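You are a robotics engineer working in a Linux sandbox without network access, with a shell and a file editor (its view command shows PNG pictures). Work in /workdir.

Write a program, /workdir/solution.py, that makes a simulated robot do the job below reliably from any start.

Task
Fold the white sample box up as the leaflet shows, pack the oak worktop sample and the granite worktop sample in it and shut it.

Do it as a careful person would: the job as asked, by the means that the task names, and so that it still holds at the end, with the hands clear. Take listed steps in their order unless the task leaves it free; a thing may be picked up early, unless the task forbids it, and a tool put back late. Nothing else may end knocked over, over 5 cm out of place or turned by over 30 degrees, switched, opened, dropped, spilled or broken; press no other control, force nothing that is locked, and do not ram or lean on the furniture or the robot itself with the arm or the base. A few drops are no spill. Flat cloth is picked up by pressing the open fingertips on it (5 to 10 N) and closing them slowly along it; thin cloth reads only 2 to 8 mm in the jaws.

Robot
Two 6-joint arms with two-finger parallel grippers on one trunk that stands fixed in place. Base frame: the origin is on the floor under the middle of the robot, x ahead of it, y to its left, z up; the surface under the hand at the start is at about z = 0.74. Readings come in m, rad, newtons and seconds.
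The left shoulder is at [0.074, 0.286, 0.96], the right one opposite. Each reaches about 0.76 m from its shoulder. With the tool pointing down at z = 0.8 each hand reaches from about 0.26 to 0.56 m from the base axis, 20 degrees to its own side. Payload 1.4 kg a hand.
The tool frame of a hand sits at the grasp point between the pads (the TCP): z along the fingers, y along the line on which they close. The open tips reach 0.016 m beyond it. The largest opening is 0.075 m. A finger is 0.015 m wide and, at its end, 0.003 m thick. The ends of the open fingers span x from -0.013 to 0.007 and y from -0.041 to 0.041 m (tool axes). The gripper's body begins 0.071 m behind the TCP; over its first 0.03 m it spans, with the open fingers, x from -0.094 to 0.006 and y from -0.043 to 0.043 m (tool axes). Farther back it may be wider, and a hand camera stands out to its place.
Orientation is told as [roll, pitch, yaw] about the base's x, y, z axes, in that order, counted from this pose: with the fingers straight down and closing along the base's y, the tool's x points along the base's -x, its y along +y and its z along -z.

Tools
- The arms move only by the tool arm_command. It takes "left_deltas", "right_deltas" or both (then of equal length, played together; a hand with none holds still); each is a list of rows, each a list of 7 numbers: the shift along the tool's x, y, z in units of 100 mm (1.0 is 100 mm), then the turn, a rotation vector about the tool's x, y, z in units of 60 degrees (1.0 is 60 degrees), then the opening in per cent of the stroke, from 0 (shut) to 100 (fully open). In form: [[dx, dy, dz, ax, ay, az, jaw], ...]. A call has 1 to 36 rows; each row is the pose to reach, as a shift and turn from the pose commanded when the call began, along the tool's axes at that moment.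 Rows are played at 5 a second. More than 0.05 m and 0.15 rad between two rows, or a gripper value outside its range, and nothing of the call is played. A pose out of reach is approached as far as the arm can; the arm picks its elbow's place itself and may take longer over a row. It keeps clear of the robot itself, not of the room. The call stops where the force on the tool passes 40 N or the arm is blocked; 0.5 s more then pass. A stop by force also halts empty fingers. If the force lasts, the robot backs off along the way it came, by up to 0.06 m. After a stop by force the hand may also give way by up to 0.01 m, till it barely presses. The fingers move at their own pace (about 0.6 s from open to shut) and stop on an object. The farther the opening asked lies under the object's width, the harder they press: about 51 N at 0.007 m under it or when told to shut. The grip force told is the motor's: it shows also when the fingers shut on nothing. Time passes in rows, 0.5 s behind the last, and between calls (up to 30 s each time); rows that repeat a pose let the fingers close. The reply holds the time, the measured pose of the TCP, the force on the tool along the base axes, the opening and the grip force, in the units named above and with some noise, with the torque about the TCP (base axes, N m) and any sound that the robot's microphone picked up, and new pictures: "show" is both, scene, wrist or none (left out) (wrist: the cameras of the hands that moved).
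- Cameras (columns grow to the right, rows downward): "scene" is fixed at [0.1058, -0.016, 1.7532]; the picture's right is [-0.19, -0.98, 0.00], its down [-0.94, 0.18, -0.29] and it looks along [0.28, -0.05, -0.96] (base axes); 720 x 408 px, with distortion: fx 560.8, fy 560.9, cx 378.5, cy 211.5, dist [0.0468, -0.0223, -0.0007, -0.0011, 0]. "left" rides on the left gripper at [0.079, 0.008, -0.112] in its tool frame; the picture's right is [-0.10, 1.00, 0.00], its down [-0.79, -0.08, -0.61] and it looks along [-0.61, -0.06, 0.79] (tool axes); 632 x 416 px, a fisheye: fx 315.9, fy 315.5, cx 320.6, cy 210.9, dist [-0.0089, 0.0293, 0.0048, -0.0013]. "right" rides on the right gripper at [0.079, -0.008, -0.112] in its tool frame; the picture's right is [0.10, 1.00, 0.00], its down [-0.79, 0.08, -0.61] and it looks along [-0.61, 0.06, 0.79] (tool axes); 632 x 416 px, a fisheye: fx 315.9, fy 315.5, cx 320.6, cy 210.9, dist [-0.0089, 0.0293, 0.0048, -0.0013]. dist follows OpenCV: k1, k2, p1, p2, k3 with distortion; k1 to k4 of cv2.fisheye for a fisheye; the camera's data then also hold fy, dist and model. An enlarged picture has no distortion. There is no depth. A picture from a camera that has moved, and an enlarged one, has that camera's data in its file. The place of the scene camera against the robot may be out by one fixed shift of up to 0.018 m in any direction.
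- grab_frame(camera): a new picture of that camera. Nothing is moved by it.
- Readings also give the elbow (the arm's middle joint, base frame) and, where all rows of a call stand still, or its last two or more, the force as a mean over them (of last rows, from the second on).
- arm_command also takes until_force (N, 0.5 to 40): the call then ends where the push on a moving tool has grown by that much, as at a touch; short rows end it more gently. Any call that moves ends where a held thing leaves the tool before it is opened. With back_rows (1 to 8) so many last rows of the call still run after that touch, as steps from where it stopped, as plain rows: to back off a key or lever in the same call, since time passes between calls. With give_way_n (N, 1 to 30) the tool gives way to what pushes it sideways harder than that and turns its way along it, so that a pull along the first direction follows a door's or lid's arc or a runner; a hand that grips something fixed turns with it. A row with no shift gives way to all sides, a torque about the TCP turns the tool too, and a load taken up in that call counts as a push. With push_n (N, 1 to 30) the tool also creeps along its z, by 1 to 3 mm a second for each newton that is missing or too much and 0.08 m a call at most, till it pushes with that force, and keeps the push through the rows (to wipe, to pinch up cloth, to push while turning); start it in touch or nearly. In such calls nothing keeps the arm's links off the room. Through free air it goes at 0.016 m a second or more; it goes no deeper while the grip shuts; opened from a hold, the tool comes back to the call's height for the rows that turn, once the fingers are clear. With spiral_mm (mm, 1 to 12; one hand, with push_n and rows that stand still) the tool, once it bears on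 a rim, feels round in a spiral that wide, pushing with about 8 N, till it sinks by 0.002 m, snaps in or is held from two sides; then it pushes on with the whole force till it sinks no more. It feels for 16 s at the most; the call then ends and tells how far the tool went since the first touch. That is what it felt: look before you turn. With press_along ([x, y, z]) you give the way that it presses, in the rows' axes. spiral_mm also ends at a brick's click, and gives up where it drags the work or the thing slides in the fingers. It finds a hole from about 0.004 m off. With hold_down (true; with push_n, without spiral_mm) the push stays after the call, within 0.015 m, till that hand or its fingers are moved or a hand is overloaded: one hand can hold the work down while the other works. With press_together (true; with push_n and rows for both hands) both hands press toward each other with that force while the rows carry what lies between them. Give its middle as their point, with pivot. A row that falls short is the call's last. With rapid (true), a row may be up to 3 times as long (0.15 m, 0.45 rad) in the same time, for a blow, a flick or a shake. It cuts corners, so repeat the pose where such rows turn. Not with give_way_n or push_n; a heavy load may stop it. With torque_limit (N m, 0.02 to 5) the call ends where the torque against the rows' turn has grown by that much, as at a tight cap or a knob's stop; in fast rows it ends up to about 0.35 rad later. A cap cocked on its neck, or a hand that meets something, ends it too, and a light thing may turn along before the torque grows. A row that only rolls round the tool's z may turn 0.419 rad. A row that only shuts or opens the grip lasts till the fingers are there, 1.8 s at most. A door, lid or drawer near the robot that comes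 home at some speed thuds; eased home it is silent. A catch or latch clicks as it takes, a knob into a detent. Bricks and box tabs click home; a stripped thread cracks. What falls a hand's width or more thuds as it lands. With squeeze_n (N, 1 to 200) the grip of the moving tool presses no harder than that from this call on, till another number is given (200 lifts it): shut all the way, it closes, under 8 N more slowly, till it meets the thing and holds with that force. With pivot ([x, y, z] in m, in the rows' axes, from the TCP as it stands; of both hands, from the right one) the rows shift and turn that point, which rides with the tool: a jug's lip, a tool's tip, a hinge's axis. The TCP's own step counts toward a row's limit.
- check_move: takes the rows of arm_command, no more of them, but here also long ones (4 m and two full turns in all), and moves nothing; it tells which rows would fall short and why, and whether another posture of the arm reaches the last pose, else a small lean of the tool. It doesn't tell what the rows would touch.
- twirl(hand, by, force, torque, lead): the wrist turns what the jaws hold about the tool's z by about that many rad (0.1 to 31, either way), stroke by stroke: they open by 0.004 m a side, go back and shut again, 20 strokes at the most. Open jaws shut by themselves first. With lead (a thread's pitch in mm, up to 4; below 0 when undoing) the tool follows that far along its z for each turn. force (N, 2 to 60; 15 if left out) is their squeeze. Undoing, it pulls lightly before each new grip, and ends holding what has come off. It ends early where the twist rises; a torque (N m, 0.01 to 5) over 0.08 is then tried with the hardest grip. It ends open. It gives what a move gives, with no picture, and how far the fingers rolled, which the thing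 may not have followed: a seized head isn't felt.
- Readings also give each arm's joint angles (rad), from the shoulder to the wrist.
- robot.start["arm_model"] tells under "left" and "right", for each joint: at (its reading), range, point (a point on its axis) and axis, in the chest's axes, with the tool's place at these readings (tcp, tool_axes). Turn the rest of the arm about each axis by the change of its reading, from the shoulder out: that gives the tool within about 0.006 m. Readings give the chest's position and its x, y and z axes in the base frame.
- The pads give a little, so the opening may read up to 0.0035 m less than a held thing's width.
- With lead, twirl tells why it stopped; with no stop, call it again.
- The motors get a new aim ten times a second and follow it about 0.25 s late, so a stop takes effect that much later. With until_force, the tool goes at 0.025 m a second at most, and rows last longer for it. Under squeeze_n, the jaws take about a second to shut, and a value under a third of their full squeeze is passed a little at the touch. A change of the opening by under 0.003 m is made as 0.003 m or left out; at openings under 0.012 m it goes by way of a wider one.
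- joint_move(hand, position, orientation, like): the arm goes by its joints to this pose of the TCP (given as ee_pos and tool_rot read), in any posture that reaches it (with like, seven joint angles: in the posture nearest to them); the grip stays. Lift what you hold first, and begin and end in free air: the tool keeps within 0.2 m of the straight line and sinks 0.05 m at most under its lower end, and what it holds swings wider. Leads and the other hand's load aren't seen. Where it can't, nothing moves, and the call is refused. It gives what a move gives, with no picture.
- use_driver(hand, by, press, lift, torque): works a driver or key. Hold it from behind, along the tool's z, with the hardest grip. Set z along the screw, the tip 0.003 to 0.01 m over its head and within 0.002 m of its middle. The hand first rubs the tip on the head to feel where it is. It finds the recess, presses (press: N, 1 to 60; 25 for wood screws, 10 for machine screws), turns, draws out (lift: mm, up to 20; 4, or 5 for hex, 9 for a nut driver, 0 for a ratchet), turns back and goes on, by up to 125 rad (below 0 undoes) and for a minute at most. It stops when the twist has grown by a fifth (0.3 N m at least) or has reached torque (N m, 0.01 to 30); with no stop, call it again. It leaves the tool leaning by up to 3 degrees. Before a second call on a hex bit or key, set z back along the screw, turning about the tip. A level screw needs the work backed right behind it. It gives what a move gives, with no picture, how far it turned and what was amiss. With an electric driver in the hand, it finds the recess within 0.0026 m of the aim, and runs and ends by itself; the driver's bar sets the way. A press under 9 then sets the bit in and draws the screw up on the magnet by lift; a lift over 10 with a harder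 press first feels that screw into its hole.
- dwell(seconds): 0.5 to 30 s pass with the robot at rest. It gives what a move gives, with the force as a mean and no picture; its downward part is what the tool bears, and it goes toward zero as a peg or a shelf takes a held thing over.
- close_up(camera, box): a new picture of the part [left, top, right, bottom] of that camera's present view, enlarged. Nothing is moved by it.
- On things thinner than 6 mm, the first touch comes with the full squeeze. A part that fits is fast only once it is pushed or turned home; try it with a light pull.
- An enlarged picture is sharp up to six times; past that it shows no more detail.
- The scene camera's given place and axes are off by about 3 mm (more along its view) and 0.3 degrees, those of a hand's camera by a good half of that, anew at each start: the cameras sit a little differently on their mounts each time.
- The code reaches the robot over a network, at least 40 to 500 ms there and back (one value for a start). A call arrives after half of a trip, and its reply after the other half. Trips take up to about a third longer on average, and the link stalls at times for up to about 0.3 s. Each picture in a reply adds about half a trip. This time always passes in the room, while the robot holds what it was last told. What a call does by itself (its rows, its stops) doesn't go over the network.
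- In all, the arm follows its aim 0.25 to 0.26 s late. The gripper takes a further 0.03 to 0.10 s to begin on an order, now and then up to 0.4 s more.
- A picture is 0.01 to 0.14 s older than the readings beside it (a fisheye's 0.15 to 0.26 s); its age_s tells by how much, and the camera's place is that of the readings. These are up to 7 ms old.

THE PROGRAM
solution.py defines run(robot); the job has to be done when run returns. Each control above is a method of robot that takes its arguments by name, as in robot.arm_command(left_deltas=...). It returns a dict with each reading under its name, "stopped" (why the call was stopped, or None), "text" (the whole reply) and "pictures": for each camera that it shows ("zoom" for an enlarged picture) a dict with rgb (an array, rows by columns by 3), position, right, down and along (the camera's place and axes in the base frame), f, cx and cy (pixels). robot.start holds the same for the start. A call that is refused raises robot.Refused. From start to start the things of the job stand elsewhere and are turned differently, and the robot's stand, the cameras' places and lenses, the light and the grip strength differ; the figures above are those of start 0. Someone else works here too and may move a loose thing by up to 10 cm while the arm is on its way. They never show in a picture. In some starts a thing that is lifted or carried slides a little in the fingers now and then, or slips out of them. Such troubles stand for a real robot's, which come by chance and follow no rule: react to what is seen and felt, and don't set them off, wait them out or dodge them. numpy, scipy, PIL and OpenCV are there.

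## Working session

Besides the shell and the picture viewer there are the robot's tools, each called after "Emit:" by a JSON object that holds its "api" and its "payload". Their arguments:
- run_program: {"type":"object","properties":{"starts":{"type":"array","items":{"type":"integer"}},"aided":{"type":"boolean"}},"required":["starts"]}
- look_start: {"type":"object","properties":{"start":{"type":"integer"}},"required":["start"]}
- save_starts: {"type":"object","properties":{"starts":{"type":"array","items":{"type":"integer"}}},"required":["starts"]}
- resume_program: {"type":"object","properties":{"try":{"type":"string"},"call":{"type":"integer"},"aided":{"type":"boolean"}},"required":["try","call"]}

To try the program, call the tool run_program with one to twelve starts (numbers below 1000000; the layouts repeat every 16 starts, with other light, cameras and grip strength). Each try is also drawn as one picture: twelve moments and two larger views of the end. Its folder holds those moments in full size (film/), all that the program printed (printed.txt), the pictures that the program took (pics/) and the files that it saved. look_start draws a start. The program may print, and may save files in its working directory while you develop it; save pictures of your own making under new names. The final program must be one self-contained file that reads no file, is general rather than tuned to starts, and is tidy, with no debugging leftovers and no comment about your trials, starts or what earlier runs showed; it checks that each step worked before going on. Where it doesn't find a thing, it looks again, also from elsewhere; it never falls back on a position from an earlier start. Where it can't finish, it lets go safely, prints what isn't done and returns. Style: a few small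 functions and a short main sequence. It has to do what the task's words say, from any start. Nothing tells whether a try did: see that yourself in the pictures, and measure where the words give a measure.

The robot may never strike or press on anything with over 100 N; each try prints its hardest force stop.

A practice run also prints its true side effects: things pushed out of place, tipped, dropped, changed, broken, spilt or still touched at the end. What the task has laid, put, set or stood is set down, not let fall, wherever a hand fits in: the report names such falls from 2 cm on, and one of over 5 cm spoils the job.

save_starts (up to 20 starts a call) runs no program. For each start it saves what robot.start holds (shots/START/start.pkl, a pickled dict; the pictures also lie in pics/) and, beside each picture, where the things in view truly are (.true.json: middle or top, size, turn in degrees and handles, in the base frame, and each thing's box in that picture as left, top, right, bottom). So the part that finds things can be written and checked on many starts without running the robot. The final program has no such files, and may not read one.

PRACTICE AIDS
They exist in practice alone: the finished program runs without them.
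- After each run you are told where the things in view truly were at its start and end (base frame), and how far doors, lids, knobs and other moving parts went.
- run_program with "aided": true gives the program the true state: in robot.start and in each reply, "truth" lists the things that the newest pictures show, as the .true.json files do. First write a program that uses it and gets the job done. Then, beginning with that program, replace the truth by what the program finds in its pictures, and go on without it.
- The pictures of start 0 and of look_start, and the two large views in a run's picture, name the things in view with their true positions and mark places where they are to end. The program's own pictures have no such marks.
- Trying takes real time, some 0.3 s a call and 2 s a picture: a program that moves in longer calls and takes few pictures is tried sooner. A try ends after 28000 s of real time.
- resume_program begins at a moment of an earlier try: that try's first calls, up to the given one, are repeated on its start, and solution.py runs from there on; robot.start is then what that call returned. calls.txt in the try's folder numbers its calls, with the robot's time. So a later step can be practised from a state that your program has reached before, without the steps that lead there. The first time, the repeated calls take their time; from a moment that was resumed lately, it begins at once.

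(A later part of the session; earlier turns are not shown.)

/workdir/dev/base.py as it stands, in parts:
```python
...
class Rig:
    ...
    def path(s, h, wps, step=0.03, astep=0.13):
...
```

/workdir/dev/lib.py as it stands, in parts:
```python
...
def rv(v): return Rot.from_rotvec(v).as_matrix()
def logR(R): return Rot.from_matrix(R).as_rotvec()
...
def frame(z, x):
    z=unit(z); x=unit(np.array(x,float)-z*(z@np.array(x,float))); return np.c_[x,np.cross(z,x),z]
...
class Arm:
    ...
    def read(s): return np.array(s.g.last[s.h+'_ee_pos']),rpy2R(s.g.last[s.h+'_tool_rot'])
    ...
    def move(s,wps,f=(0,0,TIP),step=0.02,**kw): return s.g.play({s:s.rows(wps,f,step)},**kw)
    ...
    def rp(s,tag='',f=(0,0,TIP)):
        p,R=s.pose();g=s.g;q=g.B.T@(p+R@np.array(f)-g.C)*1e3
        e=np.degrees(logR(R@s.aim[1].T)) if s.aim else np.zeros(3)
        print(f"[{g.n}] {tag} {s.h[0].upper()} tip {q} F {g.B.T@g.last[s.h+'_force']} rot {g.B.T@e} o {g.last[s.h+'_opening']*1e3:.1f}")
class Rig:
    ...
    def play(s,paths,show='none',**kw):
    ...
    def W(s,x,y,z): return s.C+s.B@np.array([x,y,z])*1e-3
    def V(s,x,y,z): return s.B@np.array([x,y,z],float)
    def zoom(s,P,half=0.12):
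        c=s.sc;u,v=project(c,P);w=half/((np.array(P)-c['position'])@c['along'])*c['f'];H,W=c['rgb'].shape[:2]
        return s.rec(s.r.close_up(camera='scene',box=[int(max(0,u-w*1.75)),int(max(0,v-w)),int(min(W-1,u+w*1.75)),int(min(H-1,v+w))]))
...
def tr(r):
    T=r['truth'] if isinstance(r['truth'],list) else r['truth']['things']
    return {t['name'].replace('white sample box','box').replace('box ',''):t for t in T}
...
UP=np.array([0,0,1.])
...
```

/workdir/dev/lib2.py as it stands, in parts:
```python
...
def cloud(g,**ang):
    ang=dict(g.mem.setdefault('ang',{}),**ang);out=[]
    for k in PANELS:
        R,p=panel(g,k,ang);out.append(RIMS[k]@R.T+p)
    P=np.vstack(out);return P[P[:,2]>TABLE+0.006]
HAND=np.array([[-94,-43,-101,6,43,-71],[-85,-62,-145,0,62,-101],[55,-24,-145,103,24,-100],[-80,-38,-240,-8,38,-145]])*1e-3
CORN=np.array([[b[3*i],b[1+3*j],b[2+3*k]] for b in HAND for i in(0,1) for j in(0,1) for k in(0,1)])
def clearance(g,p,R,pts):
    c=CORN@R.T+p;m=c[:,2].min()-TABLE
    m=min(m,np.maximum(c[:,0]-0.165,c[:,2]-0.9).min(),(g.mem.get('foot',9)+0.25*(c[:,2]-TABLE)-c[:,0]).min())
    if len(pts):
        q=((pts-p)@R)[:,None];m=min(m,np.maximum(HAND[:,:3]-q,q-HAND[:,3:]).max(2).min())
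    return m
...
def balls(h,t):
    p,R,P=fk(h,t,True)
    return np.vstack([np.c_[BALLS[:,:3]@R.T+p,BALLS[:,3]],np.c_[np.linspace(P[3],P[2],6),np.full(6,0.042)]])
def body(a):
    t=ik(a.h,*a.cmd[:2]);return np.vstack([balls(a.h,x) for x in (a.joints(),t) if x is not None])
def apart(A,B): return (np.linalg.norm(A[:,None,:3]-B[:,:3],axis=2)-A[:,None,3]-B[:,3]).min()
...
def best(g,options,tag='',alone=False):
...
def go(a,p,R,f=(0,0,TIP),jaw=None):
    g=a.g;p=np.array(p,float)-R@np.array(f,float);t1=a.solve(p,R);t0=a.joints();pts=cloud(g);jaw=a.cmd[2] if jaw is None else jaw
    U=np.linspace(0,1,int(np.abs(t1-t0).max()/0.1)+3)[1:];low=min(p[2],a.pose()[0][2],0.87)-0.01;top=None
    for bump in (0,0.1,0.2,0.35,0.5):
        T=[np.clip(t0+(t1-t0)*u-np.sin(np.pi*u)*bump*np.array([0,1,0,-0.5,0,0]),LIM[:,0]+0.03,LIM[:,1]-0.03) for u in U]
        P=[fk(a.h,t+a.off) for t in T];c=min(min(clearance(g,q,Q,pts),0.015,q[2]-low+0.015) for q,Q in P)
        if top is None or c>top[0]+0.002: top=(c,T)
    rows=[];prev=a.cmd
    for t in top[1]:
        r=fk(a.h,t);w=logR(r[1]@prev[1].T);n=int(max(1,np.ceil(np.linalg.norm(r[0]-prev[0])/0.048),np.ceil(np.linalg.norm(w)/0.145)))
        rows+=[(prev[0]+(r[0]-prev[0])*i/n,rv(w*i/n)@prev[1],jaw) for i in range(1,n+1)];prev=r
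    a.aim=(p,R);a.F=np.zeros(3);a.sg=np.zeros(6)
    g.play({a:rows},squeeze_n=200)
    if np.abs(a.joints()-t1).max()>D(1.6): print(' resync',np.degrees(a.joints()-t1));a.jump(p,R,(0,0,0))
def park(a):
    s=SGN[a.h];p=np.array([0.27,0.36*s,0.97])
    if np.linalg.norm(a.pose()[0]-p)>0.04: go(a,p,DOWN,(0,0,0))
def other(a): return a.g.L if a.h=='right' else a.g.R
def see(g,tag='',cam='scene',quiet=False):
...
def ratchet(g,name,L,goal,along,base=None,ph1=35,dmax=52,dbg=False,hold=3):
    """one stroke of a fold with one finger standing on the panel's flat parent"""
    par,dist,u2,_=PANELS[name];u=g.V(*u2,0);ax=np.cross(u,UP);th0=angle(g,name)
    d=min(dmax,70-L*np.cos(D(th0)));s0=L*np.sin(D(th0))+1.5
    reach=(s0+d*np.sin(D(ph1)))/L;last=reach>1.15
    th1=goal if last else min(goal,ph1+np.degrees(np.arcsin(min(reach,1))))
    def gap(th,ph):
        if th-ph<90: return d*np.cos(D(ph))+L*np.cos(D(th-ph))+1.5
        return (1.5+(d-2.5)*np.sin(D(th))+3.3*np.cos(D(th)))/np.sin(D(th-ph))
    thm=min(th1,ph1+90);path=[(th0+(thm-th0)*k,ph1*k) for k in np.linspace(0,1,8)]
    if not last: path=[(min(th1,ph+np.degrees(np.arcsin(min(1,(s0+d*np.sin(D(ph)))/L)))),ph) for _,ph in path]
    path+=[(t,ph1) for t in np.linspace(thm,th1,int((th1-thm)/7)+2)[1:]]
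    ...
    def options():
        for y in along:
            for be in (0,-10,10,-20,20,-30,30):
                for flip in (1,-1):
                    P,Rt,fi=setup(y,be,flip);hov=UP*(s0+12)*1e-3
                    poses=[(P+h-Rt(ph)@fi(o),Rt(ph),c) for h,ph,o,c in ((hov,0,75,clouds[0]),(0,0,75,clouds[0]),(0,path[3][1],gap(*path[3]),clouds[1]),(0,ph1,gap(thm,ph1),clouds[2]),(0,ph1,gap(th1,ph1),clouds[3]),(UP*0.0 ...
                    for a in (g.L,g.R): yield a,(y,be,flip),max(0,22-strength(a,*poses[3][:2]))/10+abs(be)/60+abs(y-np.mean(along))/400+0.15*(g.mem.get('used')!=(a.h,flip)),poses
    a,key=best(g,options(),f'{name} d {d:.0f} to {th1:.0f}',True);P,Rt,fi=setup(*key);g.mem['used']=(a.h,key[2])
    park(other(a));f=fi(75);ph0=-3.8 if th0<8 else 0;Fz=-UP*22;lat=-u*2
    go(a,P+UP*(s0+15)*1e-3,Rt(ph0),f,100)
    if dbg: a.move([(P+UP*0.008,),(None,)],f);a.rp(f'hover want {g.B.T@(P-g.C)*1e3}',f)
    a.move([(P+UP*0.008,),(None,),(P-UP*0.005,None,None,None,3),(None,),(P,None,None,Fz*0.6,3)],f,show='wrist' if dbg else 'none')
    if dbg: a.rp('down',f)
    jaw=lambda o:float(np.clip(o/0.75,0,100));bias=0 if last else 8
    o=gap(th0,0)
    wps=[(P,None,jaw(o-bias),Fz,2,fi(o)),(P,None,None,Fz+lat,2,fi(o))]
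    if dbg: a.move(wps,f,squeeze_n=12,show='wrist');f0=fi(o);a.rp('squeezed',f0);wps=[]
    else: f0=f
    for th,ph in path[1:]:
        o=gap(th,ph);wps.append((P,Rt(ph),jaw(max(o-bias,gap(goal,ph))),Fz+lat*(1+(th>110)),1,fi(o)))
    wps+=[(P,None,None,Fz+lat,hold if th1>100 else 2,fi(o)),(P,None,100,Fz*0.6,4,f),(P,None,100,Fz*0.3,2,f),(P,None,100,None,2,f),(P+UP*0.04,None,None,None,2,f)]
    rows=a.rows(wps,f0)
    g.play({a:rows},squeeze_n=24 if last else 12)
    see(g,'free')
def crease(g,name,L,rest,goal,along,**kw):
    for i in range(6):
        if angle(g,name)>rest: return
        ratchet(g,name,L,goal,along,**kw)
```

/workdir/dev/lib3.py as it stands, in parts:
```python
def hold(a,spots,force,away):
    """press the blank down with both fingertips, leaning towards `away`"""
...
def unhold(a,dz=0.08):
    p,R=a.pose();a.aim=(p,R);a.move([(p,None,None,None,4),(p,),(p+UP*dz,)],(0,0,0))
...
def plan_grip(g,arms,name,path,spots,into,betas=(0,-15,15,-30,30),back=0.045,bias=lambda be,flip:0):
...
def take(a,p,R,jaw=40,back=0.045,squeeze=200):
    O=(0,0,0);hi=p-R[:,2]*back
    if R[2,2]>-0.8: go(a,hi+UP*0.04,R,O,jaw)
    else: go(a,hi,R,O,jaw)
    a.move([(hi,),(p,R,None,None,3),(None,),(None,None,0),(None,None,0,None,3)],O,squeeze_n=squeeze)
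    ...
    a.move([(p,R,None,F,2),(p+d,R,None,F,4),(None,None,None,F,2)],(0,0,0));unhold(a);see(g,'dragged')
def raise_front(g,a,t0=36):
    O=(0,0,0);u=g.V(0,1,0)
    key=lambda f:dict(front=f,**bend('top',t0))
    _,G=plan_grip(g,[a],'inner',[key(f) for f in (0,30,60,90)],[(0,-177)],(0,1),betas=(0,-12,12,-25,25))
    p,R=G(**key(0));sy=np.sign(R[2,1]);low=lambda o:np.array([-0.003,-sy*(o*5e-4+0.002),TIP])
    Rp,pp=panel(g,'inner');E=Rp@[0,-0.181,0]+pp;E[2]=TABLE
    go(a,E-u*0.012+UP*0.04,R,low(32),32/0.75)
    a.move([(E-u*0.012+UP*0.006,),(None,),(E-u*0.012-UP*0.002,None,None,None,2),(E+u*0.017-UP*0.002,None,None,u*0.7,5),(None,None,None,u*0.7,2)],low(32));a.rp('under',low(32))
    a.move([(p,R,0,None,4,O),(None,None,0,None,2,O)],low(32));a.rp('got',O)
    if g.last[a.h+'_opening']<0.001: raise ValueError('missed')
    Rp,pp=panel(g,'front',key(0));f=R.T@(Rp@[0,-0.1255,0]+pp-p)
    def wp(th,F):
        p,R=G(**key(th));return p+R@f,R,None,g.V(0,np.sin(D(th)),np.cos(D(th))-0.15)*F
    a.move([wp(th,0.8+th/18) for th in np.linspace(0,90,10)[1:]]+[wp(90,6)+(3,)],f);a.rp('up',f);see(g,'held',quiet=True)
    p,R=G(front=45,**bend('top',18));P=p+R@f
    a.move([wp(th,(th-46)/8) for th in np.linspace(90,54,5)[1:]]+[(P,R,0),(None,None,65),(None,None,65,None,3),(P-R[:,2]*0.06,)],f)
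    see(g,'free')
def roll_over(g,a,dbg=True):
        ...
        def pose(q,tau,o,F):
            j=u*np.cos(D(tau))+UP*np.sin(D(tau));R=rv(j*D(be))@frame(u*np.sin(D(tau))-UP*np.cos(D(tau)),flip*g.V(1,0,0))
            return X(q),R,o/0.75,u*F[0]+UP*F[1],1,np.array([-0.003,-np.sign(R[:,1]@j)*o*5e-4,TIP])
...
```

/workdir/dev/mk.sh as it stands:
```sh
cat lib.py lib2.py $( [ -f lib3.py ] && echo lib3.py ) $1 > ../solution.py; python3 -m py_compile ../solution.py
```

Emit:
{"api": "resume_program", "payload": {"try": "044_start8", "call": 145, "aided": true}}

```text
start 8: the program ran to its end; ended at 407 s after 47 calls; force stops 0; side effects: none; picture: runs/046_start8/film.png
truly, at the start (base frame, m): white sample box middle [0.435, -0.031, 0.741], turned 4.0 degrees; oak worktop sample middle [0.518, 0.355, 0.75], turned 154.0 degrees; white sample box inside top [0.435, -0.03, 0.743], turned 4.0 degrees; granite worktop sample middle [0.533, -0.407, 0.75], turned 36.0 degrees; white sample box left lid wing middle [0.321, 0.162, 0.741], turned to 0.0 degrees (shut 90.0, open 0.0); white sample box left front ear middle [0.331, -0.141, 0.741], turned to -0.0 degrees (shut 90.0, open 0.0); white sample box lid middle [0.421, 0.165, 0.741], turned to 0.0 degrees (shut 90.0, open 0.0); white sample box lid flap middle [0.415, 0.257, 0.741], turned to 0.0 degrees (shut 90.0, open 0.0); white sample box inner wall middle [0.446, -0.188, 0.741], turned to 0.0 degrees (shut 90.0, open 0.0); white sample box wall top middle [0.444, -0.16, 0.741], turned to -0.0 degrees (shut 90.0, open 0.0); white sample box left back ear middle [0.317, 0.061, 0.741], turned to 0.0 degrees (shut 90.0, open 0.0); white sample box back wall middle [0.428, 0.07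, 0.741], turned to -0.0 degrees (shut 90.0, open 0.0); white sample box front wall middle [0.442, -0.132, 0.741], turned to -0.0 degrees (shut 90.0, open 0.0); white sample box left side middle [0.324, -0.039, 0.741], turned to 0.0 degrees (shut 90.0, open 0.0); white sample box right lid wing middle [0.521, 0.176, 0.741], turned to 0.0 degrees (shut 90.0, open 0.0); white sample box right back ear middle [0.539, 0.077, 0.741], turned to 0.0 degrees (shut 90.0, open 0.0)
truly, at the end (base frame, m): white sample box middle [0.407, -0.049, 0.742], turned 2.0 degrees; oak worktop sample middle [0.518, 0.355, 0.75], turned 154.0 degrees; white sample box inside top [0.407, -0.047, 0.743], turned 2.0 degrees; granite worktop sample middle [0.533, -0.407, 0.75], turned 36.0 degrees; white sample box inner wall middle [0.412, -0.205, 0.742], turned to 0.3 degrees (shut 90.0, open 0.0); white sample box wall top middle [0.411, -0.178, 0.742], turned to 0.8 degrees (shut 90.0, open 0.0); white sample box front wall middle [0.41, -0.15, 0.742], turned to -0.0 degrees (shut 90.0, open 0.0); white sample box right front ear middle [0.47, -0.122, 0.769], turned to 85.2 degrees (shut 90.0, open 0.0); white sample box left front ear middle [0.349, -0.125, 0.769], turned to 86.7 degrees (shut 90.0, open 0.0); white sample box right side middle [0.496, -0.045, 0.766], turned to 83.3 degrees (shut 90.0, open 0.0); white sample box left side middle [0.318, -0.052, 0.766], turned to 84.3 degrees (shut 90.0, open 0.0); white sample box back wall middle [0.403, 0.053, 0.741], turned to 0.0 degrees (shut 90.0, open 0.0); white sample box right back ear middle [0.495, 0.055, 0.766], turned to -5.1 degrees (shut 90.0, open 0.0); white sample box left back ear middle [0.311, 0.049, 0.766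], turned to -6.5 degrees (shut 90.0, open 0.0); white sample box lid flap middle [0.397, 0.24, 0.742], turned to 0.1 degrees (shut 90.0, open 0.0); leaflet middle [0.683, -0.026, 0.873], turned -88.0 degrees
truly, parts that move: white sample box left lid wing turns from 90 (shut) to 0 (open) degrees: 0 at the start, 0 to 0.1 on the way, 0.1 at the end; white sample box left front ear turns from 90 (shut) to 0 (open) degrees: -0 at the start, -0 to 87.2 on the way, 86.7 at the end; white sample box lid turns from 90 (shut) to 0 (open) degrees: 0 at the start, 0 to 0 on the way, 0 at the end; white sample box lid flap turns from 90 (shut) to 0 (open) degrees: 0 at the start, 0 to 0.1 on the way, 0.1 at the end; white sample box inner wall turns from 90 (shut) to 0 (open) degrees: 0 at the start, 0 to 7.5 on the way, 0.3 at the end; white sample box wall top turns from 90 (shut) to 0 (open) degrees: -0 at the start, -0 to 7.5 on the way, 0.8 at the end; white sample box left back ear turns from 90 (shut) to 0 (open) degrees: 0 at the start, -6.5 to 0 on the way, -6.5 at the end; white sample box back wall turns from 90 (shut) to 0 (open) degrees: -0 at the start, -0 to -0 on the way, 0 at the end
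trial 10 0 -3.8 22 12 63.5 2  anchor [  -4.5 -117.6   -0.6] tip [  -4.3 -181.7    9.1] o 62.9 [0.7, -0.0]
[152]  moved [-0.1 -2.   2. ] 0 
trial 10 0 -3.8 22 12 63.5 8  anchor [  -3.4 -118.    -0.6] tip [  -3.4 -182.2    9.1] o 62.9 [0.8, -0.0]
[157]  moved [-0. -1.  2.] 0 
trial 10 0 -3.8 16 12 63.5 2  anchor [  -3.4 -117.4   -0.2] tip [  -3.1 -183.     9.9] o 64.4 [0.9, -0.0]
[162]  moved [0. 0. 2.] 0 
trial 10 0 -3.8 16 12 60 2  anchor [  -3.5 -119.    -0.1] tip [  -3.1 -181.3    9.2] o 61.0 [7.4, 6.6]
[167]  moved [-0. -1.  2.] 0 
trial 10 0 -3.8 22 12 60 8  anchor [  -4.2 -118.8   -0.5] tip [  -3.5 -181.5    9.3] o 61.5 [7.4, 7.0]
[172]  moved [-0.1 -2.   2. ] 0 
trial 10 0 -3.8 22 20 60 6  anchor [  -3.7 -118.2   -0.6] tip [  -3.1 -181.6    9.4] o 62.2 [7.5, 7.2]
[177]  moved [ 0.9 -2.   2. ] 0 
trial 10 0 -2.8 22 6 50 8  anchor [  -3.4 -117.4   -0.4] tip [  -3.2 -181.6    9.8] o 63.0 [7.5, 7.5]
[182]  moved [-1.1 -2.   2. ] 0 
trial 10 0 -2.8 16 5 50 8  anchor [  -4.2 -115.6   -0.3] tip [  -3.7 -180.9    9.3] o 64.0 [7.5, 6.7]
[187]  moved [ 1. -1.  2.] 0 
trial 10 0 -5 16 12 60 6  anchor [  -4.  -120.4    0.1] tip [  -3.6 -182.     9.9] o 60.3 [7.3, 6.4]
[192]  moved [-0.1 -2.   2. ] 0
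```

```bash
cd /workdir/dev; python3 - <<'E'
s=open('lib2.py').read()
s=s.replace("""def clearance(g,p,R,pts):""","""FING=np.vstack([HAND,np.array([[-15,-43,-25,7,43,16],[-45,-50,-71,7,50,-25]])*1e-3])
def clearance(g,p,R,pts,HAND=HAND):""")
s=s.replace("""c=min(min(clearance(g,q,Q,pts),0.015,q[2]-low+0.015) for q,Q in P)
        if top is None or c>top[0]+0.002""","""c=sum(min(clearance(g,q,Q,pts,FING),0.02,q[2]-low+0.02,apart(balls(a.h,t),busy)) for (q,Q),t in zip(P,T))
        if top is None or c>top[0]+0.004""")
s=s.replace("0.87)-0.01;top=None","0.87)-0.01;top=None;busy=body(other(a))")
s=s.replace("go(a,P+UP*(s0+15)*1e-3,Rt(ph0),f,100)","go(a,P+UP*0.065,Rt(ph0),f,100)")
s=s.replace("ph0=-3.8 if th0<8 else 0","flat=th0<8;ph0=-3.2*flat")
s=s.replace("bias=0 if last else 8","bias=0 if last else 22 if flat else 8")
s=s.replace("(P,None,None,Fz+lat,2,fi(o))]","(P,None,None,Fz+lat,7 if flat else 2,fi(o))]")
s=s.replace("squeeze_n=24 if last else 12)","squeeze_n=24 if last else 7 if flat else 12)")
s=s.replace("hov=UP*(s0+12)*1e-3","hov=UP*0.065")
open('lib2.py','w').write(s)
E
cat > g1.py <<'E'
FROM=('044_start8',145)
def main(g,W,V,L,R):
    unhold(L)
    crease(g,'top',55,30,160,(-15,0,15))
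    hold(L,[(0,215,3),(-30,215,3),(0,180,3)],22,V(0,1,0))
    raise_front(g,R);roll_over(g,R)
    park(R);g.zoom(W(0,-70,0),0.1)
E
sh mk.sh g1.py
```

```text
(no output)
```

Emit:
{"api": "resume_program", "payload": {"try": "044_start8", "call": 145, "aided": true}}

```text
start 8: the program ran to its end; ended at 395 s after 28 calls; force stops 0; side effects: sample box lid is still touched; picture: runs/047_start8/film.png
truly, at the start (base frame, m): white sample box middle [0.435, -0.031, 0.741], turned 4.0 degrees; oak worktop sample middle [0.518, 0.355, 0.75], turned 154.0 degrees; white sample box inside top [0.435, -0.03, 0.743], turned 4.0 degrees; granite worktop sample middle [0.533, -0.407, 0.75], turned 36.0 degrees; white sample box left lid wing middle [0.321, 0.162, 0.741], turned to 0.0 degrees (shut 90.0, open 0.0); white sample box left front ear middle [0.331, -0.141, 0.741], turned to -0.0 degrees (shut 90.0, open 0.0); white sample box lid middle [0.421, 0.165, 0.741], turned to 0.0 degrees (shut 90.0, open 0.0); white sample box lid flap middle [0.415, 0.257, 0.741], turned to 0.0 degrees (shut 90.0, open 0.0); white sample box inner wall middle [0.446, -0.188, 0.741], turned to 0.0 degrees (shut 90.0, open 0.0); white sample box wall top middle [0.444, -0.16, 0.741], turned to -0.0 degrees (shut 90.0, open 0.0); white sample box left back ear middle [0.317, 0.061, 0.741], turned to 0.0 degrees (shut 90.0, open 0.0); white sample box back wall middle [0.428, 0.07, 0.741], turned to -0.0 degrees (shut 90.0, open 0.0); white sample box front wall middle [0.442, -0.132, 0.741], turned to -0.0 degrees (shut 90.0, open 0.0); white sample box left side middle [0.324, -0.039, 0.741], turned to 0.0 degrees (shut 90.0, open 0.0); white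 sample box right lid wing middle [0.521, 0.176, 0.741], turned to 0.0 degrees (shut 90.0, open 0.0); white sample box right back ear middle [0.539, 0.077, 0.741], turned to 0.0 degrees (shut 90.0, open 0.0)
truly, at the end (base frame, m): white sample box middle [0.446, -0.012, 0.742], turned -9.0 degrees; oak worktop sample middle [0.518, 0.355, 0.75], turned 154.0 degrees; white sample box inside top [0.446, -0.01, 0.743], turned -9.0 degrees; granite worktop sample middle [0.533, -0.407, 0.75], turned 36.0 degrees; white sample box lid middle [0.476, 0.183, 0.741], turned to 0.0 degrees (shut 90.0, open 0.0); white sample box inner wall middle [0.423, -0.164, 0.754], turned to 8.2 degrees (shut 90.0, open 0.0); white sample box wall top middle [0.427, -0.14, 0.743], turned to 16.7 degrees (shut 90.0, open 0.0); white sample box lid flap middle [0.49, 0.273, 0.741], turned to 0.1 degrees (shut 90.0, open 0.0); white sample box front wall middle [0.431, -0.112, 0.742], turned to -0.0 degrees (shut 90.0, open 0.0); white sample box right front ear middle [0.494, -0.096, 0.769], turned to 85.6 degrees (shut 90.0, open 0.0); white sample box left front ear middle [0.375, -0.077, 0.769], turned to 86.3 degrees (shut 90.0, open 0.0); white sample box left lid wing middle [0.377, 0.201, 0.741], turned to 0.1 degrees (shut 90.0, open 0.0); white sample box right lid wing middle [0.576, 0.171, 0.741], turned to 0.1 degrees (shut 90.0, open 0.0); white sample box back wall middle [0.462, 0.088, 0.741], turned to -0.0 degrees (shut 90.0, open 0.0); white sample box left back ear middle [0.37, 0.101, 0.766], turned to -6.5 degrees (shut 90.0, open 0.0); white sample box right back ear middle [0.552, 0.073, 0.766], turned to -5.1 degrees (shut 90.0, open 0.0)
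truly, parts that move: white sample box left lid wing turns from 90 (shut) to 0 (open) degrees: 0 at the start, 0 to 0.1 on the way, 0.1 at the end; white sample box left front ear turns from 90 (shut) to 0 (open) degrees: -0 at the start, -0 to 87.2 on the way, 86.3 at the end; white sample box lid turns from 90 (shut) to 0 (open) degrees: 0 at the start, 0 to 0 on the way, 0 at the end; white sample box lid flap turns from 90 (shut) to 0 (open) degrees: 0 at the start, 0 to 0.1 on the way, 0.1 at the end; white sample box inner wall turns from 90 (shut) to 0 (open) degrees: 0 at the start, 0 to 8.2 on the way, 8.2 at the end; white sample box wall top turns from 90 (shut) to 0 (open) degrees: -0 at the start, -0 to 16.7 on the way, 16.7 at the end; white sample box left back ear turns from 90 (shut) to 0 (open) degrees: 0 at the start, -6.5 to 0 on the way, -6.5 at the end; white sample box back wall turns from 90 (shut) to 0 (open) degrees: -0 at the start, -0 to -0 on the way, -0 at the end
 plan top d 15 to 46 right (0, 10, 1) m 0.47 c 25
[151] free moved [6.1 1.8 1. ] -2 top=1
 plan top d 15 to 47 right (0, 10, 1) m 0.45 c 25
[155] free moved [11.  5.  1.] -4 inner=1 top=4
 plan top d 15 to 51 right (0, 10, 1) m 0.36 c 25
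[159] free moved [13.2 11.9  1. ] -3 inner=3 top=7
 plan top d 16 to 56 right (0, 10, 1) m 0.25 c 24
[163] free moved [8. 9. 1.] -2 top=10
 plan top d 16 to 61 right (0, 20, 1) m 0.42 c 21
[167] free moved [ 0.2 -1.   2. ] 0 inner=6 top=14
 plan top d 18 to 68 right (0, 20, 1) m 0.41 c 21
[171] free moved [ 0.2 -1.   2. ] 0 inner=8 top=17
 plan hold left (0, 0, 10, 1) m 0.47 c 60
 plan inner right ((0, -177), -25, 1) m -0.32 c -9000
Traceback (most recent call last):
  File "solution.py", line 466, in plan_grip
    a,(spot,be,flip)=best(g,options(),name)
                     ~~~~^^^^^^^^^^^^^^^^^^
  File "solution.py", line 358, in best
    if top[0]<-5: raise ValueError('no plan '+tag)
                  ^^^^^^^^^^^^^^^^^^^^^^^^^^^^^^^^
ValueError: no plan inner
```

```bash
cd /workdir/dev; cat > g1.py <<'E'
FROM=('044_start8',145)
def trial(g,a,be,flip,x,ph0,pr,sq,tgt,wait,d=15):
    u=V_(0,-1,0);ax=np.cross(u,UP)
    Rt=lambda ph:rv(ax*D(ph))@rv(u*D(be))@frame(-UP,flip*ax)
    sy=np.sign(Rt(0)[:,1]@u);fx=-0.003+0.008*np.clip(-Rt(0)[2,0]*8,-1,1)
    fi=lambda o:np.array([fx,-sy*(o*5e-4+0.001),TIP]);P=g.W(x,-125.5+d,3);f=fi(75);Fz=-UP*pr
    go(a,P+UP*0.07,Rt(ph0),f,100)
    a.move([(P+UP*0.008,),(None,),(P-UP*0.005,None,None,None,3),(None,),(P,None,None,Fz*0.6,3)],f)
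    def rep(ph,r):
        T=tr(r);p,R=a.pose();o=g.last[a.h+'_opening']*1e3
        A,B=[g.B.T@(p+R@(fi(o)*[1,k,1])-g.C)*1e3 for k in(1,-1)]
        print(f'{ph} A {A} T {B} o {o:.1f} F',g.B.T@g.last[a.h+'_force'],'rot',g.B.T@np.degrees(logR(R@a.aim[1].T)) if a.aim else '',[round(T[k]['now']) for k in('wall top','inner wall') if k in T],g.B.T@(np.array(T['box']['centre'])-g.C)*1e3 if 'box' in T else '')
        return o
    o=rep(ph0,a.move([(P,None,tgt/0.75,Fz,2,fi(71)),(P,None,None,Fz-u*2,wait,fi(66))],f,squeeze_n=sq,show='both'))
    for ph in (8,15,22,29,35):
        o=rep(ph,a.move([(P,Rt(ph),None,Fz-u*2,2)],fi(o),show='both'))
    a.move([(P,None,100,Fz*0.6,3,f),(P,None,100,None,2,f),(P+UP*0.05,None,None,None,2,f)],fi(o));see(g)
def main(g,W,V,L,R):
    global V_;V_=V
    unhold(L);park(L)
    trial(g,R,10,1,0,-3.2,18,7,45,7)
E
sh mk.sh g1.py
```

```text
(no output)
```

Emit:
{"api": "resume_program", "payload": {"try": "044_start8", "call": 145, "aided": true}}

```text
start 8: the program ran to its end; ended at 337 s after 12 calls; force stops 0; side effects: none; picture: runs/048_start8/film.png
truly, at the start (base frame, m): white sample box middle [0.435, -0.031, 0.741], turned 4.0 degrees; oak worktop sample middle [0.518, 0.355, 0.75], turned 154.0 degrees; white sample box inside top [0.435, -0.03, 0.743], turned 4.0 degrees; granite worktop sample middle [0.533, -0.407, 0.75], turned 36.0 degrees; white sample box left lid wing middle [0.321, 0.162, 0.741], turned to 0.0 degrees (shut 90.0, open 0.0); white sample box left front ear middle [0.331, -0.141, 0.741], turned to -0.0 degrees (shut 90.0, open 0.0); white sample box lid middle [0.421, 0.165, 0.741], turned to 0.0 degrees (shut 90.0, open 0.0); white sample box lid flap middle [0.415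, 0.257, 0.741], turned to 0.0 degrees (shut 90.0, open 0.0); white sample box inner wall middle [0.446, -0.188, 0.741], turned to 0.0 degrees (shut 90.0, open 0.0); white sample box wall top middle [0.444, -0.16, 0.741], turned to -0.0 degrees (shut 90.0, open 0.0); white sample box left back ear middle [0.317, 0.061, 0.741], turned to 0.0 degrees (shut 90.0, open 0.0); white sample box back wall middle [0.428, 0.07, 0.741], turned to -0.0 degrees (shut 90.0, open 0.0); white sample box front wall middle [0.442, -0.132, 0.741], turned to -0.0 degrees (shut 90.0, open 0.0); white sample box left side middle [0.324, -0.039, 0.741], turned to 0.0 degrees (shut 90.0, open 0.0); white sample box right lid wing middle [0.521, 0.176, 0.741], turned to 0.0 degrees (shut 90.0, open 0.0); white sample box right back ear middle [0.539, 0.077, 0.741], turned to 0.0 degrees (shut 90.0, open 0.0)
truly, at the end (base frame, m): white sample box middle [0.419, -0.021, 0.742], turned -1.0 degrees; oak worktop sample middle [0.518, 0.355, 0.75], turned 154.0 degrees; white sample box inside top [0.419, -0.019, 0.743], turned -1.0 degrees; granite worktop sample middle [0.533, -0.407, 0.75], turned 36.0 degrees; white sample box inner wall middle [0.417, -0.177, 0.743], turned to -1.4 degrees (shut 90.0, open 0.0); white sample box wall top middle [0.417, -0.15, 0.742], turned to 3.3 degrees (shut 90.0, open 0.0); white sample box front wall middle [0.418, -0.122, 0.742], turned to -0.1 degrees (shut 90.0, open 0.0); white sample box left front ear middle [0.358, -0.095, 0.769], turned to 86.8 degrees (shut 90.0, open 0.0); white sample box right front ear middle [0.478, -0.097, 0.769], turned to 85.9 degrees (shut 90.0, open 0.0); white sample box left side middle [0.33, -0.02, 0.766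], turned to 84.2 degrees (shut 90.0, open 0.0); white sample box right side middle [0.508, -0.022, 0.766], turned to 83.4 degrees (shut 90.0, open 0.0); white sample box back wall middle [0.42, 0.081, 0.741], turned to 0.0 degrees (shut 90.0, open 0.0); white sample box left back ear middle [0.327, 0.081, 0.766], turned to -6.5 degrees (shut 90.0, open 0.0); white sample box right back ear middle [0.511, 0.079, 0.766], turned to -5.1 degrees (shut 90.0, open 0.0); white sample box lid flap middle [0.421, 0.268, 0.742], turned to 0.1 degrees (shut 90.0, open 0.0); white sample box left lid wing middle [0.32, 0.181, 0.742], turned to 0.1 degrees (shut 90.0, open 0.0)
truly, parts that move: white sample box left lid wing turns from 90 (shut) to 0 (open) degrees: 0 at the start, 0 to 0.1 on the way, 0.1 at the end; white sample box left front ear turns from 90 (shut) to 0 (open) degrees: -0 at the start, -0 to 87.2 on the way, 86.8 at the end; white sample box lid turns from 90 (shut) to 0 (open) degrees: 0 at the start, 0 to 0 on the way, 0 at the end; white sample box lid flap turns from 90 (shut) to 0 (open) degrees: 0 at the start, 0 to 0.1 on the way, 0.1 at the end; white sample box inner wall turns from 90 (shut) to 0 (open) degrees: 0 at the start, -1.4 to 14.6 on the way, -1.4 at the end; white sample box wall top turns from 90 (shut) to 0 (open) degrees: -0 at the start, -0 to 16.2 on the way, 3.3 at the end; white sample box left back ear turns from 90 (shut) to 0 (open) degrees: 0 at the start, -6.5 to 0 on the way, -6.5 at the end; white sample box back wall turns from 90 (shut) to 0 (open) degrees: -0 at the start, -0 to -0 on the way, 0 at the end
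-3.2 A [  -4.3 -122.2   -0.8] T [  -4.2 -183.1   -1.8] o 58.9 F [-1.8 -3.1 15.7] rot [-2.3  0.9  0.2] [1, 0] [-0.1 -3.   1. ]
8 A [  -3.8 -123.5   -0.2] T [  -3.8 -179.8    9.8] o 55.2 F [-2.1 -5.9 17.2] rot [-2.   0.9 -0.1] [7, 7] [-0.1 -3.   2. ]
15 A [  -3.6 -122.7    0.2] T [  -3.6 -176.9   16.9] o 54.7 F [-2.8 -6.  18. ] rot [-2.1  1.  -0.2] [12, 11] [-0.1 -3.   1. ]
22 A [  -3.6 -122.5    0.8] T [  -3.5 -173.8   23.8] o 54.2 F [-3.7 -6.9 18. ] rot [-2.2  0.9 -0.3] [16, 15] [-0.1 -3.   1. ]
29 A [  -5.5 -120.6    1.1] T [  -5.4 -161.8   25.2] o 45.8 F [-2.6 -4.8 16.4] rot [-1.3  1.2 -0.5] [3, -1] [5.1 3.8 2. ]
35 A [  -5.3 -113.1    1.2] T [  -6.3 -152.1   28. ] o 45.4 F [-4.8 -7.  18.1] rot [ 0.5  0.8 -2. ] [3, -1] [10.4 10.6  1. ]
[157]  moved [13.5 14.5  2. ] -3 inner=-1 top=3
```

```bash
cd /workdir/dev; python3 - <<'E'
s=open('lib2.py').read()
i=s.index("    park(other(a));f=fi(75)");j=s.index("def crease")
s=s[:i]+"""    park(other(a));f=fi(75);Fz=-UP*22;lat=-u*(0.5 if flat else 2)
    if flat:
        fo=fi(73)*[1,-1,1];E=P+u*(d+L)*1e-3-UP*0.003;P=P-u*0.003
        go(a,E+u*0.007+UP*0.06,Rt(-6),fo,100)
        a.move([(E+u*0.007+UP*0.006,),(None,),(E+u*0.007-UP*0.002,None,None,None,2),(None,None,None,-UP*1.5,2),(E-u*0.003-UP*0.002,None,None,-UP*1.5-u*1.2,4),(None,None,None,-UP*1.5-u*1.2,2),(P,Rt(-2.8),None,Fz*0.6,4,f)],fo)
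    else:
        go(a,P+UP*0.065,Rt(0),f,100)
        a.move([(P+UP*0.008,),(None,),(P-UP*0.005,None,None,None,3),(None,),(P,None,None,Fz*0.6,3)],f)
    if dbg: a.rp(f'down want {g.B.T@(P-g.C)*1e3}',f)
    jaw=lambda o:float(np.clip(o/0.75,0,100));bias=0 if last else 12 if flat else 8
    o=gap(th0,0)
    wps=[(P,None,None if flat else jaw(o-bias),Fz,2,fi(o)),(P,None,jaw(o-bias),Fz+lat,1,fi(o)),(P,None,None,Fz+lat,3 if flat else 1,fi(o))]
    for th,ph in path[1:]:
        o=gap(th,ph);wps.append((P,Rt(ph),jaw(max(o-bias,gap(goal,ph))),Fz+lat*(1+(th>110)),1,fi(o)))
    wps+=[(P,None,None,Fz+lat,hold if th1>100 else 2,fi(o)),(P,None,100,Fz*0.6,4,f),(P,None,100,Fz*0.3,2,f),(P,None,100,None,2,f),(P+UP*0.06,None,None,None,2,f)]
    rows=a.rows(wps,f)
    g.play({a:rows},squeeze_n=24 if last else 5 if flat else 9)
    see(g,'free')
"""+s[j:]
s=s.replace("    d=min(dmax,70-L*np.cos(D(th0)));s0","    flat=th0<4;d=min(dmax,(76 if flat else 70)-L*np.cos(D(th0)));s0")
s=s.replace("return d*np.cos(D(ph))+L*np.cos(D(th-ph))+1.5","return min(75,d*np.cos(D(ph))+L*np.cos(D(th-ph))+1.5)")
open('lib2.py','w').write(s)
E
cat > g1.py <<'E'
FROM=('044_start8',145)
def main(g,W,V,L,R):
    unhold(L)
    crease(g,'top',55.5,10,160,(-15,0,15),dbg=True)
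    hold(L,[(0,215,3),(-30,215,3),(0,180,3)],22,V(0,1,0))
    raise_front(g,R);roll_over(g,R)
    park(R);g.zoom(W(0,-70,0),0.1)
E
sh mk.sh g1.py
```

```text
(no output)
```

Emit:
{"api": "resume_program", "payload": {"try": "044_start8", "call": 145, "aided": true}}

```text
start 8: the program ran to its end; ended at 374 s after 20 calls; force stops 0; side effects: sample box lid is still touched; picture: runs/049_start8/film.png
truly, at the start (base frame, m): white sample box middle [0.435, -0.031, 0.741], turned 4.0 degrees; oak worktop sample middle [0.518, 0.355, 0.75], turned 154.0 degrees; white sample box inside top [0.435, -0.03, 0.743], turned 4.0 degrees; granite worktop sample middle [0.533, -0.407, 0.75], turned 36.0 degrees; white sample box left lid wing middle [0.321, 0.162, 0.741], turned to 0.0 degrees (shut 90.0, open 0.0); white sample box left front ear middle [0.331, -0.141, 0.741], turned to -0.0 degrees (shut 90.0, open 0.0); white sample box lid middle [0.421, 0.165, 0.741], turned to 0.0 degrees (shut 90.0, open 0.0); white sample box lid flap middle [0.415, 0.257, 0.741], turned to 0.0 degrees (shut 90.0, open 0.0); white sample box inner wall middle [0.446, -0.188, 0.741], turned to 0.0 degrees (shut 90.0, open 0.0); white sample box wall top middle [0.444, -0.16, 0.741], turned to -0.0 degrees (shut 90.0, open 0.0); white sample box left back ear middle [0.317, 0.061, 0.741], turned to 0.0 degrees (shut 90.0, open 0.0); white sample box back wall middle [0.428, 0.07, 0.741], turned to -0.0 degrees (shut 90.0, open 0.0); white sample box front wall middle [0.442, -0.132, 0.741], turned to -0.0 degrees (shut 90.0, open 0.0); white sample box left side middle [0.324, -0.039, 0.741], turned to 0.0 degrees (shut 90.0, open 0.0); white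 sample box right lid wing middle [0.521, 0.176, 0.741], turned to 0.0 degrees (shut 90.0, open 0.0); white sample box right back ear middle [0.539, 0.077, 0.741], turned to 0.0 degrees (shut 90.0, open 0.0)
truly, at the end (base frame, m): white sample box middle [0.437, -0.006, 0.742], turned -9.0 degrees; oak worktop sample middle [0.518, 0.355, 0.75], turned 154.0 degrees; white sample box inside top [0.438, -0.004, 0.743], turned -9.0 degrees; granite worktop sample middle [0.533, -0.407, 0.75], turned 36.0 degrees; white sample box lid middle [0.469, 0.189, 0.741], turned to 0.1 degrees (shut 90.0, open 0.0); white sample box lid flap middle [0.484, 0.279, 0.741], turned to 0.1 degrees (shut 90.0, open 0.0); white sample box inner wall middle [0.412, -0.159, 0.748], turned to -1.0 degrees (shut 90.0, open 0.0); white sample box wall top middle [0.416, -0.133, 0.742], turned to 12.7 degrees (shut 90.0, open 0.0); white sample box left lid wing middle [0.37, 0.208, 0.741], turned to 0.1 degrees (shut 90.0, open 0.0); white sample box front wall middle [0.421, -0.106, 0.742], turned to 0.0 degrees (shut 90.0, open 0.0); white sample box right lid wing middle [0.569, 0.176, 0.741], turned to 0.1 degrees (shut 90.0, open 0.0); white sample box right front ear middle [0.485, -0.09, 0.769], turned to 85.8 degrees (shut 90.0, open 0.0); white sample box left front ear middle [0.366, -0.07, 0.769], turned to 86.4 degrees (shut 90.0, open 0.0); white sample box back wall middle [0.454, 0.094, 0.742], turned to -0.1 degrees (shut 90.0, open 0.0); white sample box left back ear middle [0.363, 0.109, 0.766], turned to -6.5 degrees (shut 90.0, open 0.0); white sample box right back ear middle [0.544, 0.079, 0.766], turned to -5.1 degrees (shut 90.0, open 0.0)
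truly, parts that move: white sample box left lid wing turns from 90 (shut) to 0 (open) degrees: 0 at the start, 0 to 0.1 on the way, 0.1 at the end; white sample box left front ear turns from 90 (shut) to 0 (open) degrees: -0 at the start, -0 to 87.2 on the way, 86.4 at the end; white sample box lid turns from 90 (shut) to 0 (open) degrees: 0 at the start, 0 to 0.1 on the way, 0.1 at the end; white sample box lid flap turns from 90 (shut) to 0 (open) degrees: 0 at the start, 0 to 0.1 on the way, 0.1 at the end; white sample box inner wall turns from 90 (shut) to 0 (open) degrees: 0 at the start, -1.4 to 0 on the way, -1 at the end; white sample box wall top turns from 90 (shut) to 0 (open) degrees: -0 at the start, -0 to 12.7 on the way, 12.7 at the end; white sample box left back ear turns from 90 (shut) to 0 (open) degrees: 0 at the start, -6.5 to 0 on the way, -6.5 at the end; white sample box back wall turns from 90 (shut) to 0 (open) degrees: -0 at the start, -0.1 to -0 on the way, -0.1 at the end
 plan top d 20 to 49 right (0, 10, 1) m 0.46 c 25
[149] down want [   0. -102.    3.] R tip [  -1.3 -103.9   -0.2] F [-1.3  1.3  9.7] rot [-1.7 -0.3  0.5] o 74.8
[151] free moved [4.2 5.9 1. ] -2 top=4 inner=-1
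 plan top d 21 to 51 right (0, 10, 1) m 0.42 c 25
[153] down want [   0. -102.    3.] R tip [  -3.6 -108.5   -0.5] F [-2.3 -1.2 11.5] rot [-1.9  0.9  0.3] o 75.0
[155] free moved [5. 4. 1.] -2 top=7
 plan top d 15 to 52 right (0, 10, 1) m 0.39 c 25
[157] down want [  -0.  -110.7    3. ] R tip [  -2.2 -113.3   -0.3] F [-2.3  0.3  7.4] rot [-0.4  0.4  0.2] o 74.8
[159] free moved [12.5 14.4  1. ] -4 top=10
 plan top d 15 to 55 right (0, 10, 1) m 0.27 c 25
[161] down want [  -0.  -110.2    3. ] R tip [  -2.3 -113.2   -0.1] F [-0.6  0.4  9.8] rot [-0.7  0.3  0.1] o 75.0
[163] free moved [8.3 6.9 1. ] -3 top=13
 plan hold left (0, 0, 10, 1) m 0.50 c 60
 plan inner right ((0, -177), -25, 1) m -0.30 c -9000
Traceback (most recent call last):
  File "solution.py", line 468, in plan_grip
    a,(spot,be,flip)=best(g,options(),name)
                     ~~~~^^^^^^^^^^^^^^^^^^
  File "solution.py", line 358, in best
    if top[0]<-5: raise ValueError('no plan '+tag)
                  ^^^^^^^^^^^^^^^^^^^^^^^^^^^^^^^^
ValueError: no plan inner
```

```bash
cd /workdir/dev; python3 - <<'E'
s=open('lib3.py').read()
i=s.index("def raise_front")
s=s[:i]+'''def tip_up(g,a,spots,dz=0.024):
    _,G=plan_grip(g,[a],'ls',[{}],[(-127,y) for y in spots],(1,0),betas=(0,-15,15,-30,30))
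    p,R=G();take(a,p,R,50)
    a.move([(p+UP*dz,R,None,UP*0.6,4)],(0,0,0));return p,R
def set_down(a,p,R):
    a.move([(p,R,None,None,4),(None,None,40),(None,None,40,None,2),(p-R[:,2]*0.06,)],(0,0,0))
def roll_over(g,a,dbg=True):
    u=g.V(0,1,0);X=lambda q:g.W(0,-76.5+q[0],1.4+q[1]);b=other(a)
    dr=lambda t:np.array([-np.cos(D(t)),np.sin(D(t))]);nr=lambda t:dr(t-90);r1,r2=33,29
    lower=lambda f:r1*dr(f)+1.5*nr(f)
    upper=lambda f,t:49*dr(f)+6.8*dr(f+t/2)+r2*dr(f+t)+1.5*nr(f+t)
    jx=lambda tau:np.array([np.cos(D(tau)),np.sin(D(tau))])
    n2=lambda t:0.35*D(min(t/2,0.2*t+6))/(r2+3)*1e3
    def both(f,t,extra=0):
        c=upper(f,t)-lower(f);n1=max(0,(0.42*D(0.4*f+6)*1e3-n2(t)*(r2+3+49*np.cos(D(t))))/r1)+extra
        return lower(f),np.degrees(np.arctan2(c[1],c[0])),np.linalg.norm(c),-n1*nr(f)-n2(t)*nr(f+t)
    path=[(np.array([y,z]),54,0,np.array([fy,0])) for y,z,fy in ((-120,50,0),(-120,6,0),(-120,0,0),(-100,0,0.7),(-84,0,0.7))]
    path+=[(upper(f,t)-o*jx(tau),tau,o,-n2(t)*nr(f+t)) for f,t,tau,o in ((12,6,56,0),(22,10,58,15),(32,16,60,35),(42,23,62,46),(52,32,64,46),(60,45,66,46),(64,60,67,46))]
    path+=[both(66+24*k,72+18*k,2*k) for k in (0,0.25,0.5,0.75,1)]
    path+=[(np.array([-1.5,z]),tau,o,np.array([8,-fz])) for z,tau,o,fz in ((33,20,37,6),(30,10,31,9),(24,3,28,12),(16,0,27,14),(8,0,26,14))]
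    def setup(be,flip):
        def pose(q,tau,o,F):
            j=u*np.cos(D(tau))+UP*np.sin(D(tau));R=rv(j*D(be))@frame(u*np.sin(D(tau))-UP*np.cos(D(tau)),flip*g.V(1,0,0))
            return X(q),R,o/0.75,u*F[0]+UP*F[1],1,np.array([-0.003,-np.sign(R[:,1]@j)*o*5e-4,TIP])
        return [pose(*k) for k in path]
    pts=cloud(g,front=90,top=90,inner=90)
    _,key=best(g,((a,(be,flip),abs(be)/60,[(w[0]-w[1]@w[5],w[1],pts) for w in setup(be,flip)]) for be in (0,-12,12,-25,25) for flip in (1,-1)),'fork',True)
    W=setup(*key)
    go(a,W[0][0],W[0][1],W[0][5],0)
    held=tip_up(g,b,(10,30,50));see(g,'tipped',quiet=True)
    a.move(W[1:2]*2+W[2:3]*2+[w[:4]+(3,) for w in W[3:5]],W[0][5]);a.rp('under',W[0][5])
    set_down(b,*held);see(g,'under');W=setup(*key)
    hold(b,[(0,215,3),(-30,215,3),(0,180,3)],22,u)
    for i,j in ((5,9),(9,13),(13,17),(17,19),(19,22)):
        a.move(W[i:j]+[W[j-1]],W[i-1][5])
        if dbg: a.rp(f'want {g.B.T@(W[j-1][0]-g.C)*1e3}',W[j-1][5]);see(g,quiet=True)
    P,R,_,F,_,f=W[-1];f0=f*[1,0.35,1]
    r=a.move([(P,R,0,u*6,4,f0),(P,R,0,u*4,3,f0)],f);a.rp('shut',f0);print([l for l in r['text'].split('\\n') if 'sound' in l.lower() or 'click' in l]);see(g,quiet=True)
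    p,R=a.pose();a.aim=(p,R)
    a.move([(p,R,0,None,3),(p,R,40),(p,R,40,None,2),(p+UP*0.06,)],(0,0,0));see(g,'free')
'''
open('lib3.py','w').write(s)
E
cat > g1.py <<'E'
FROM=('044_start8',145)
def main(g,W,V,L,R):
    unhold(L)
    roll_over(g,R)
    park(R);g.zoom(W(0,-70,0),0.1)
E
sh mk.sh g1.py
```

```text
(no output)
```

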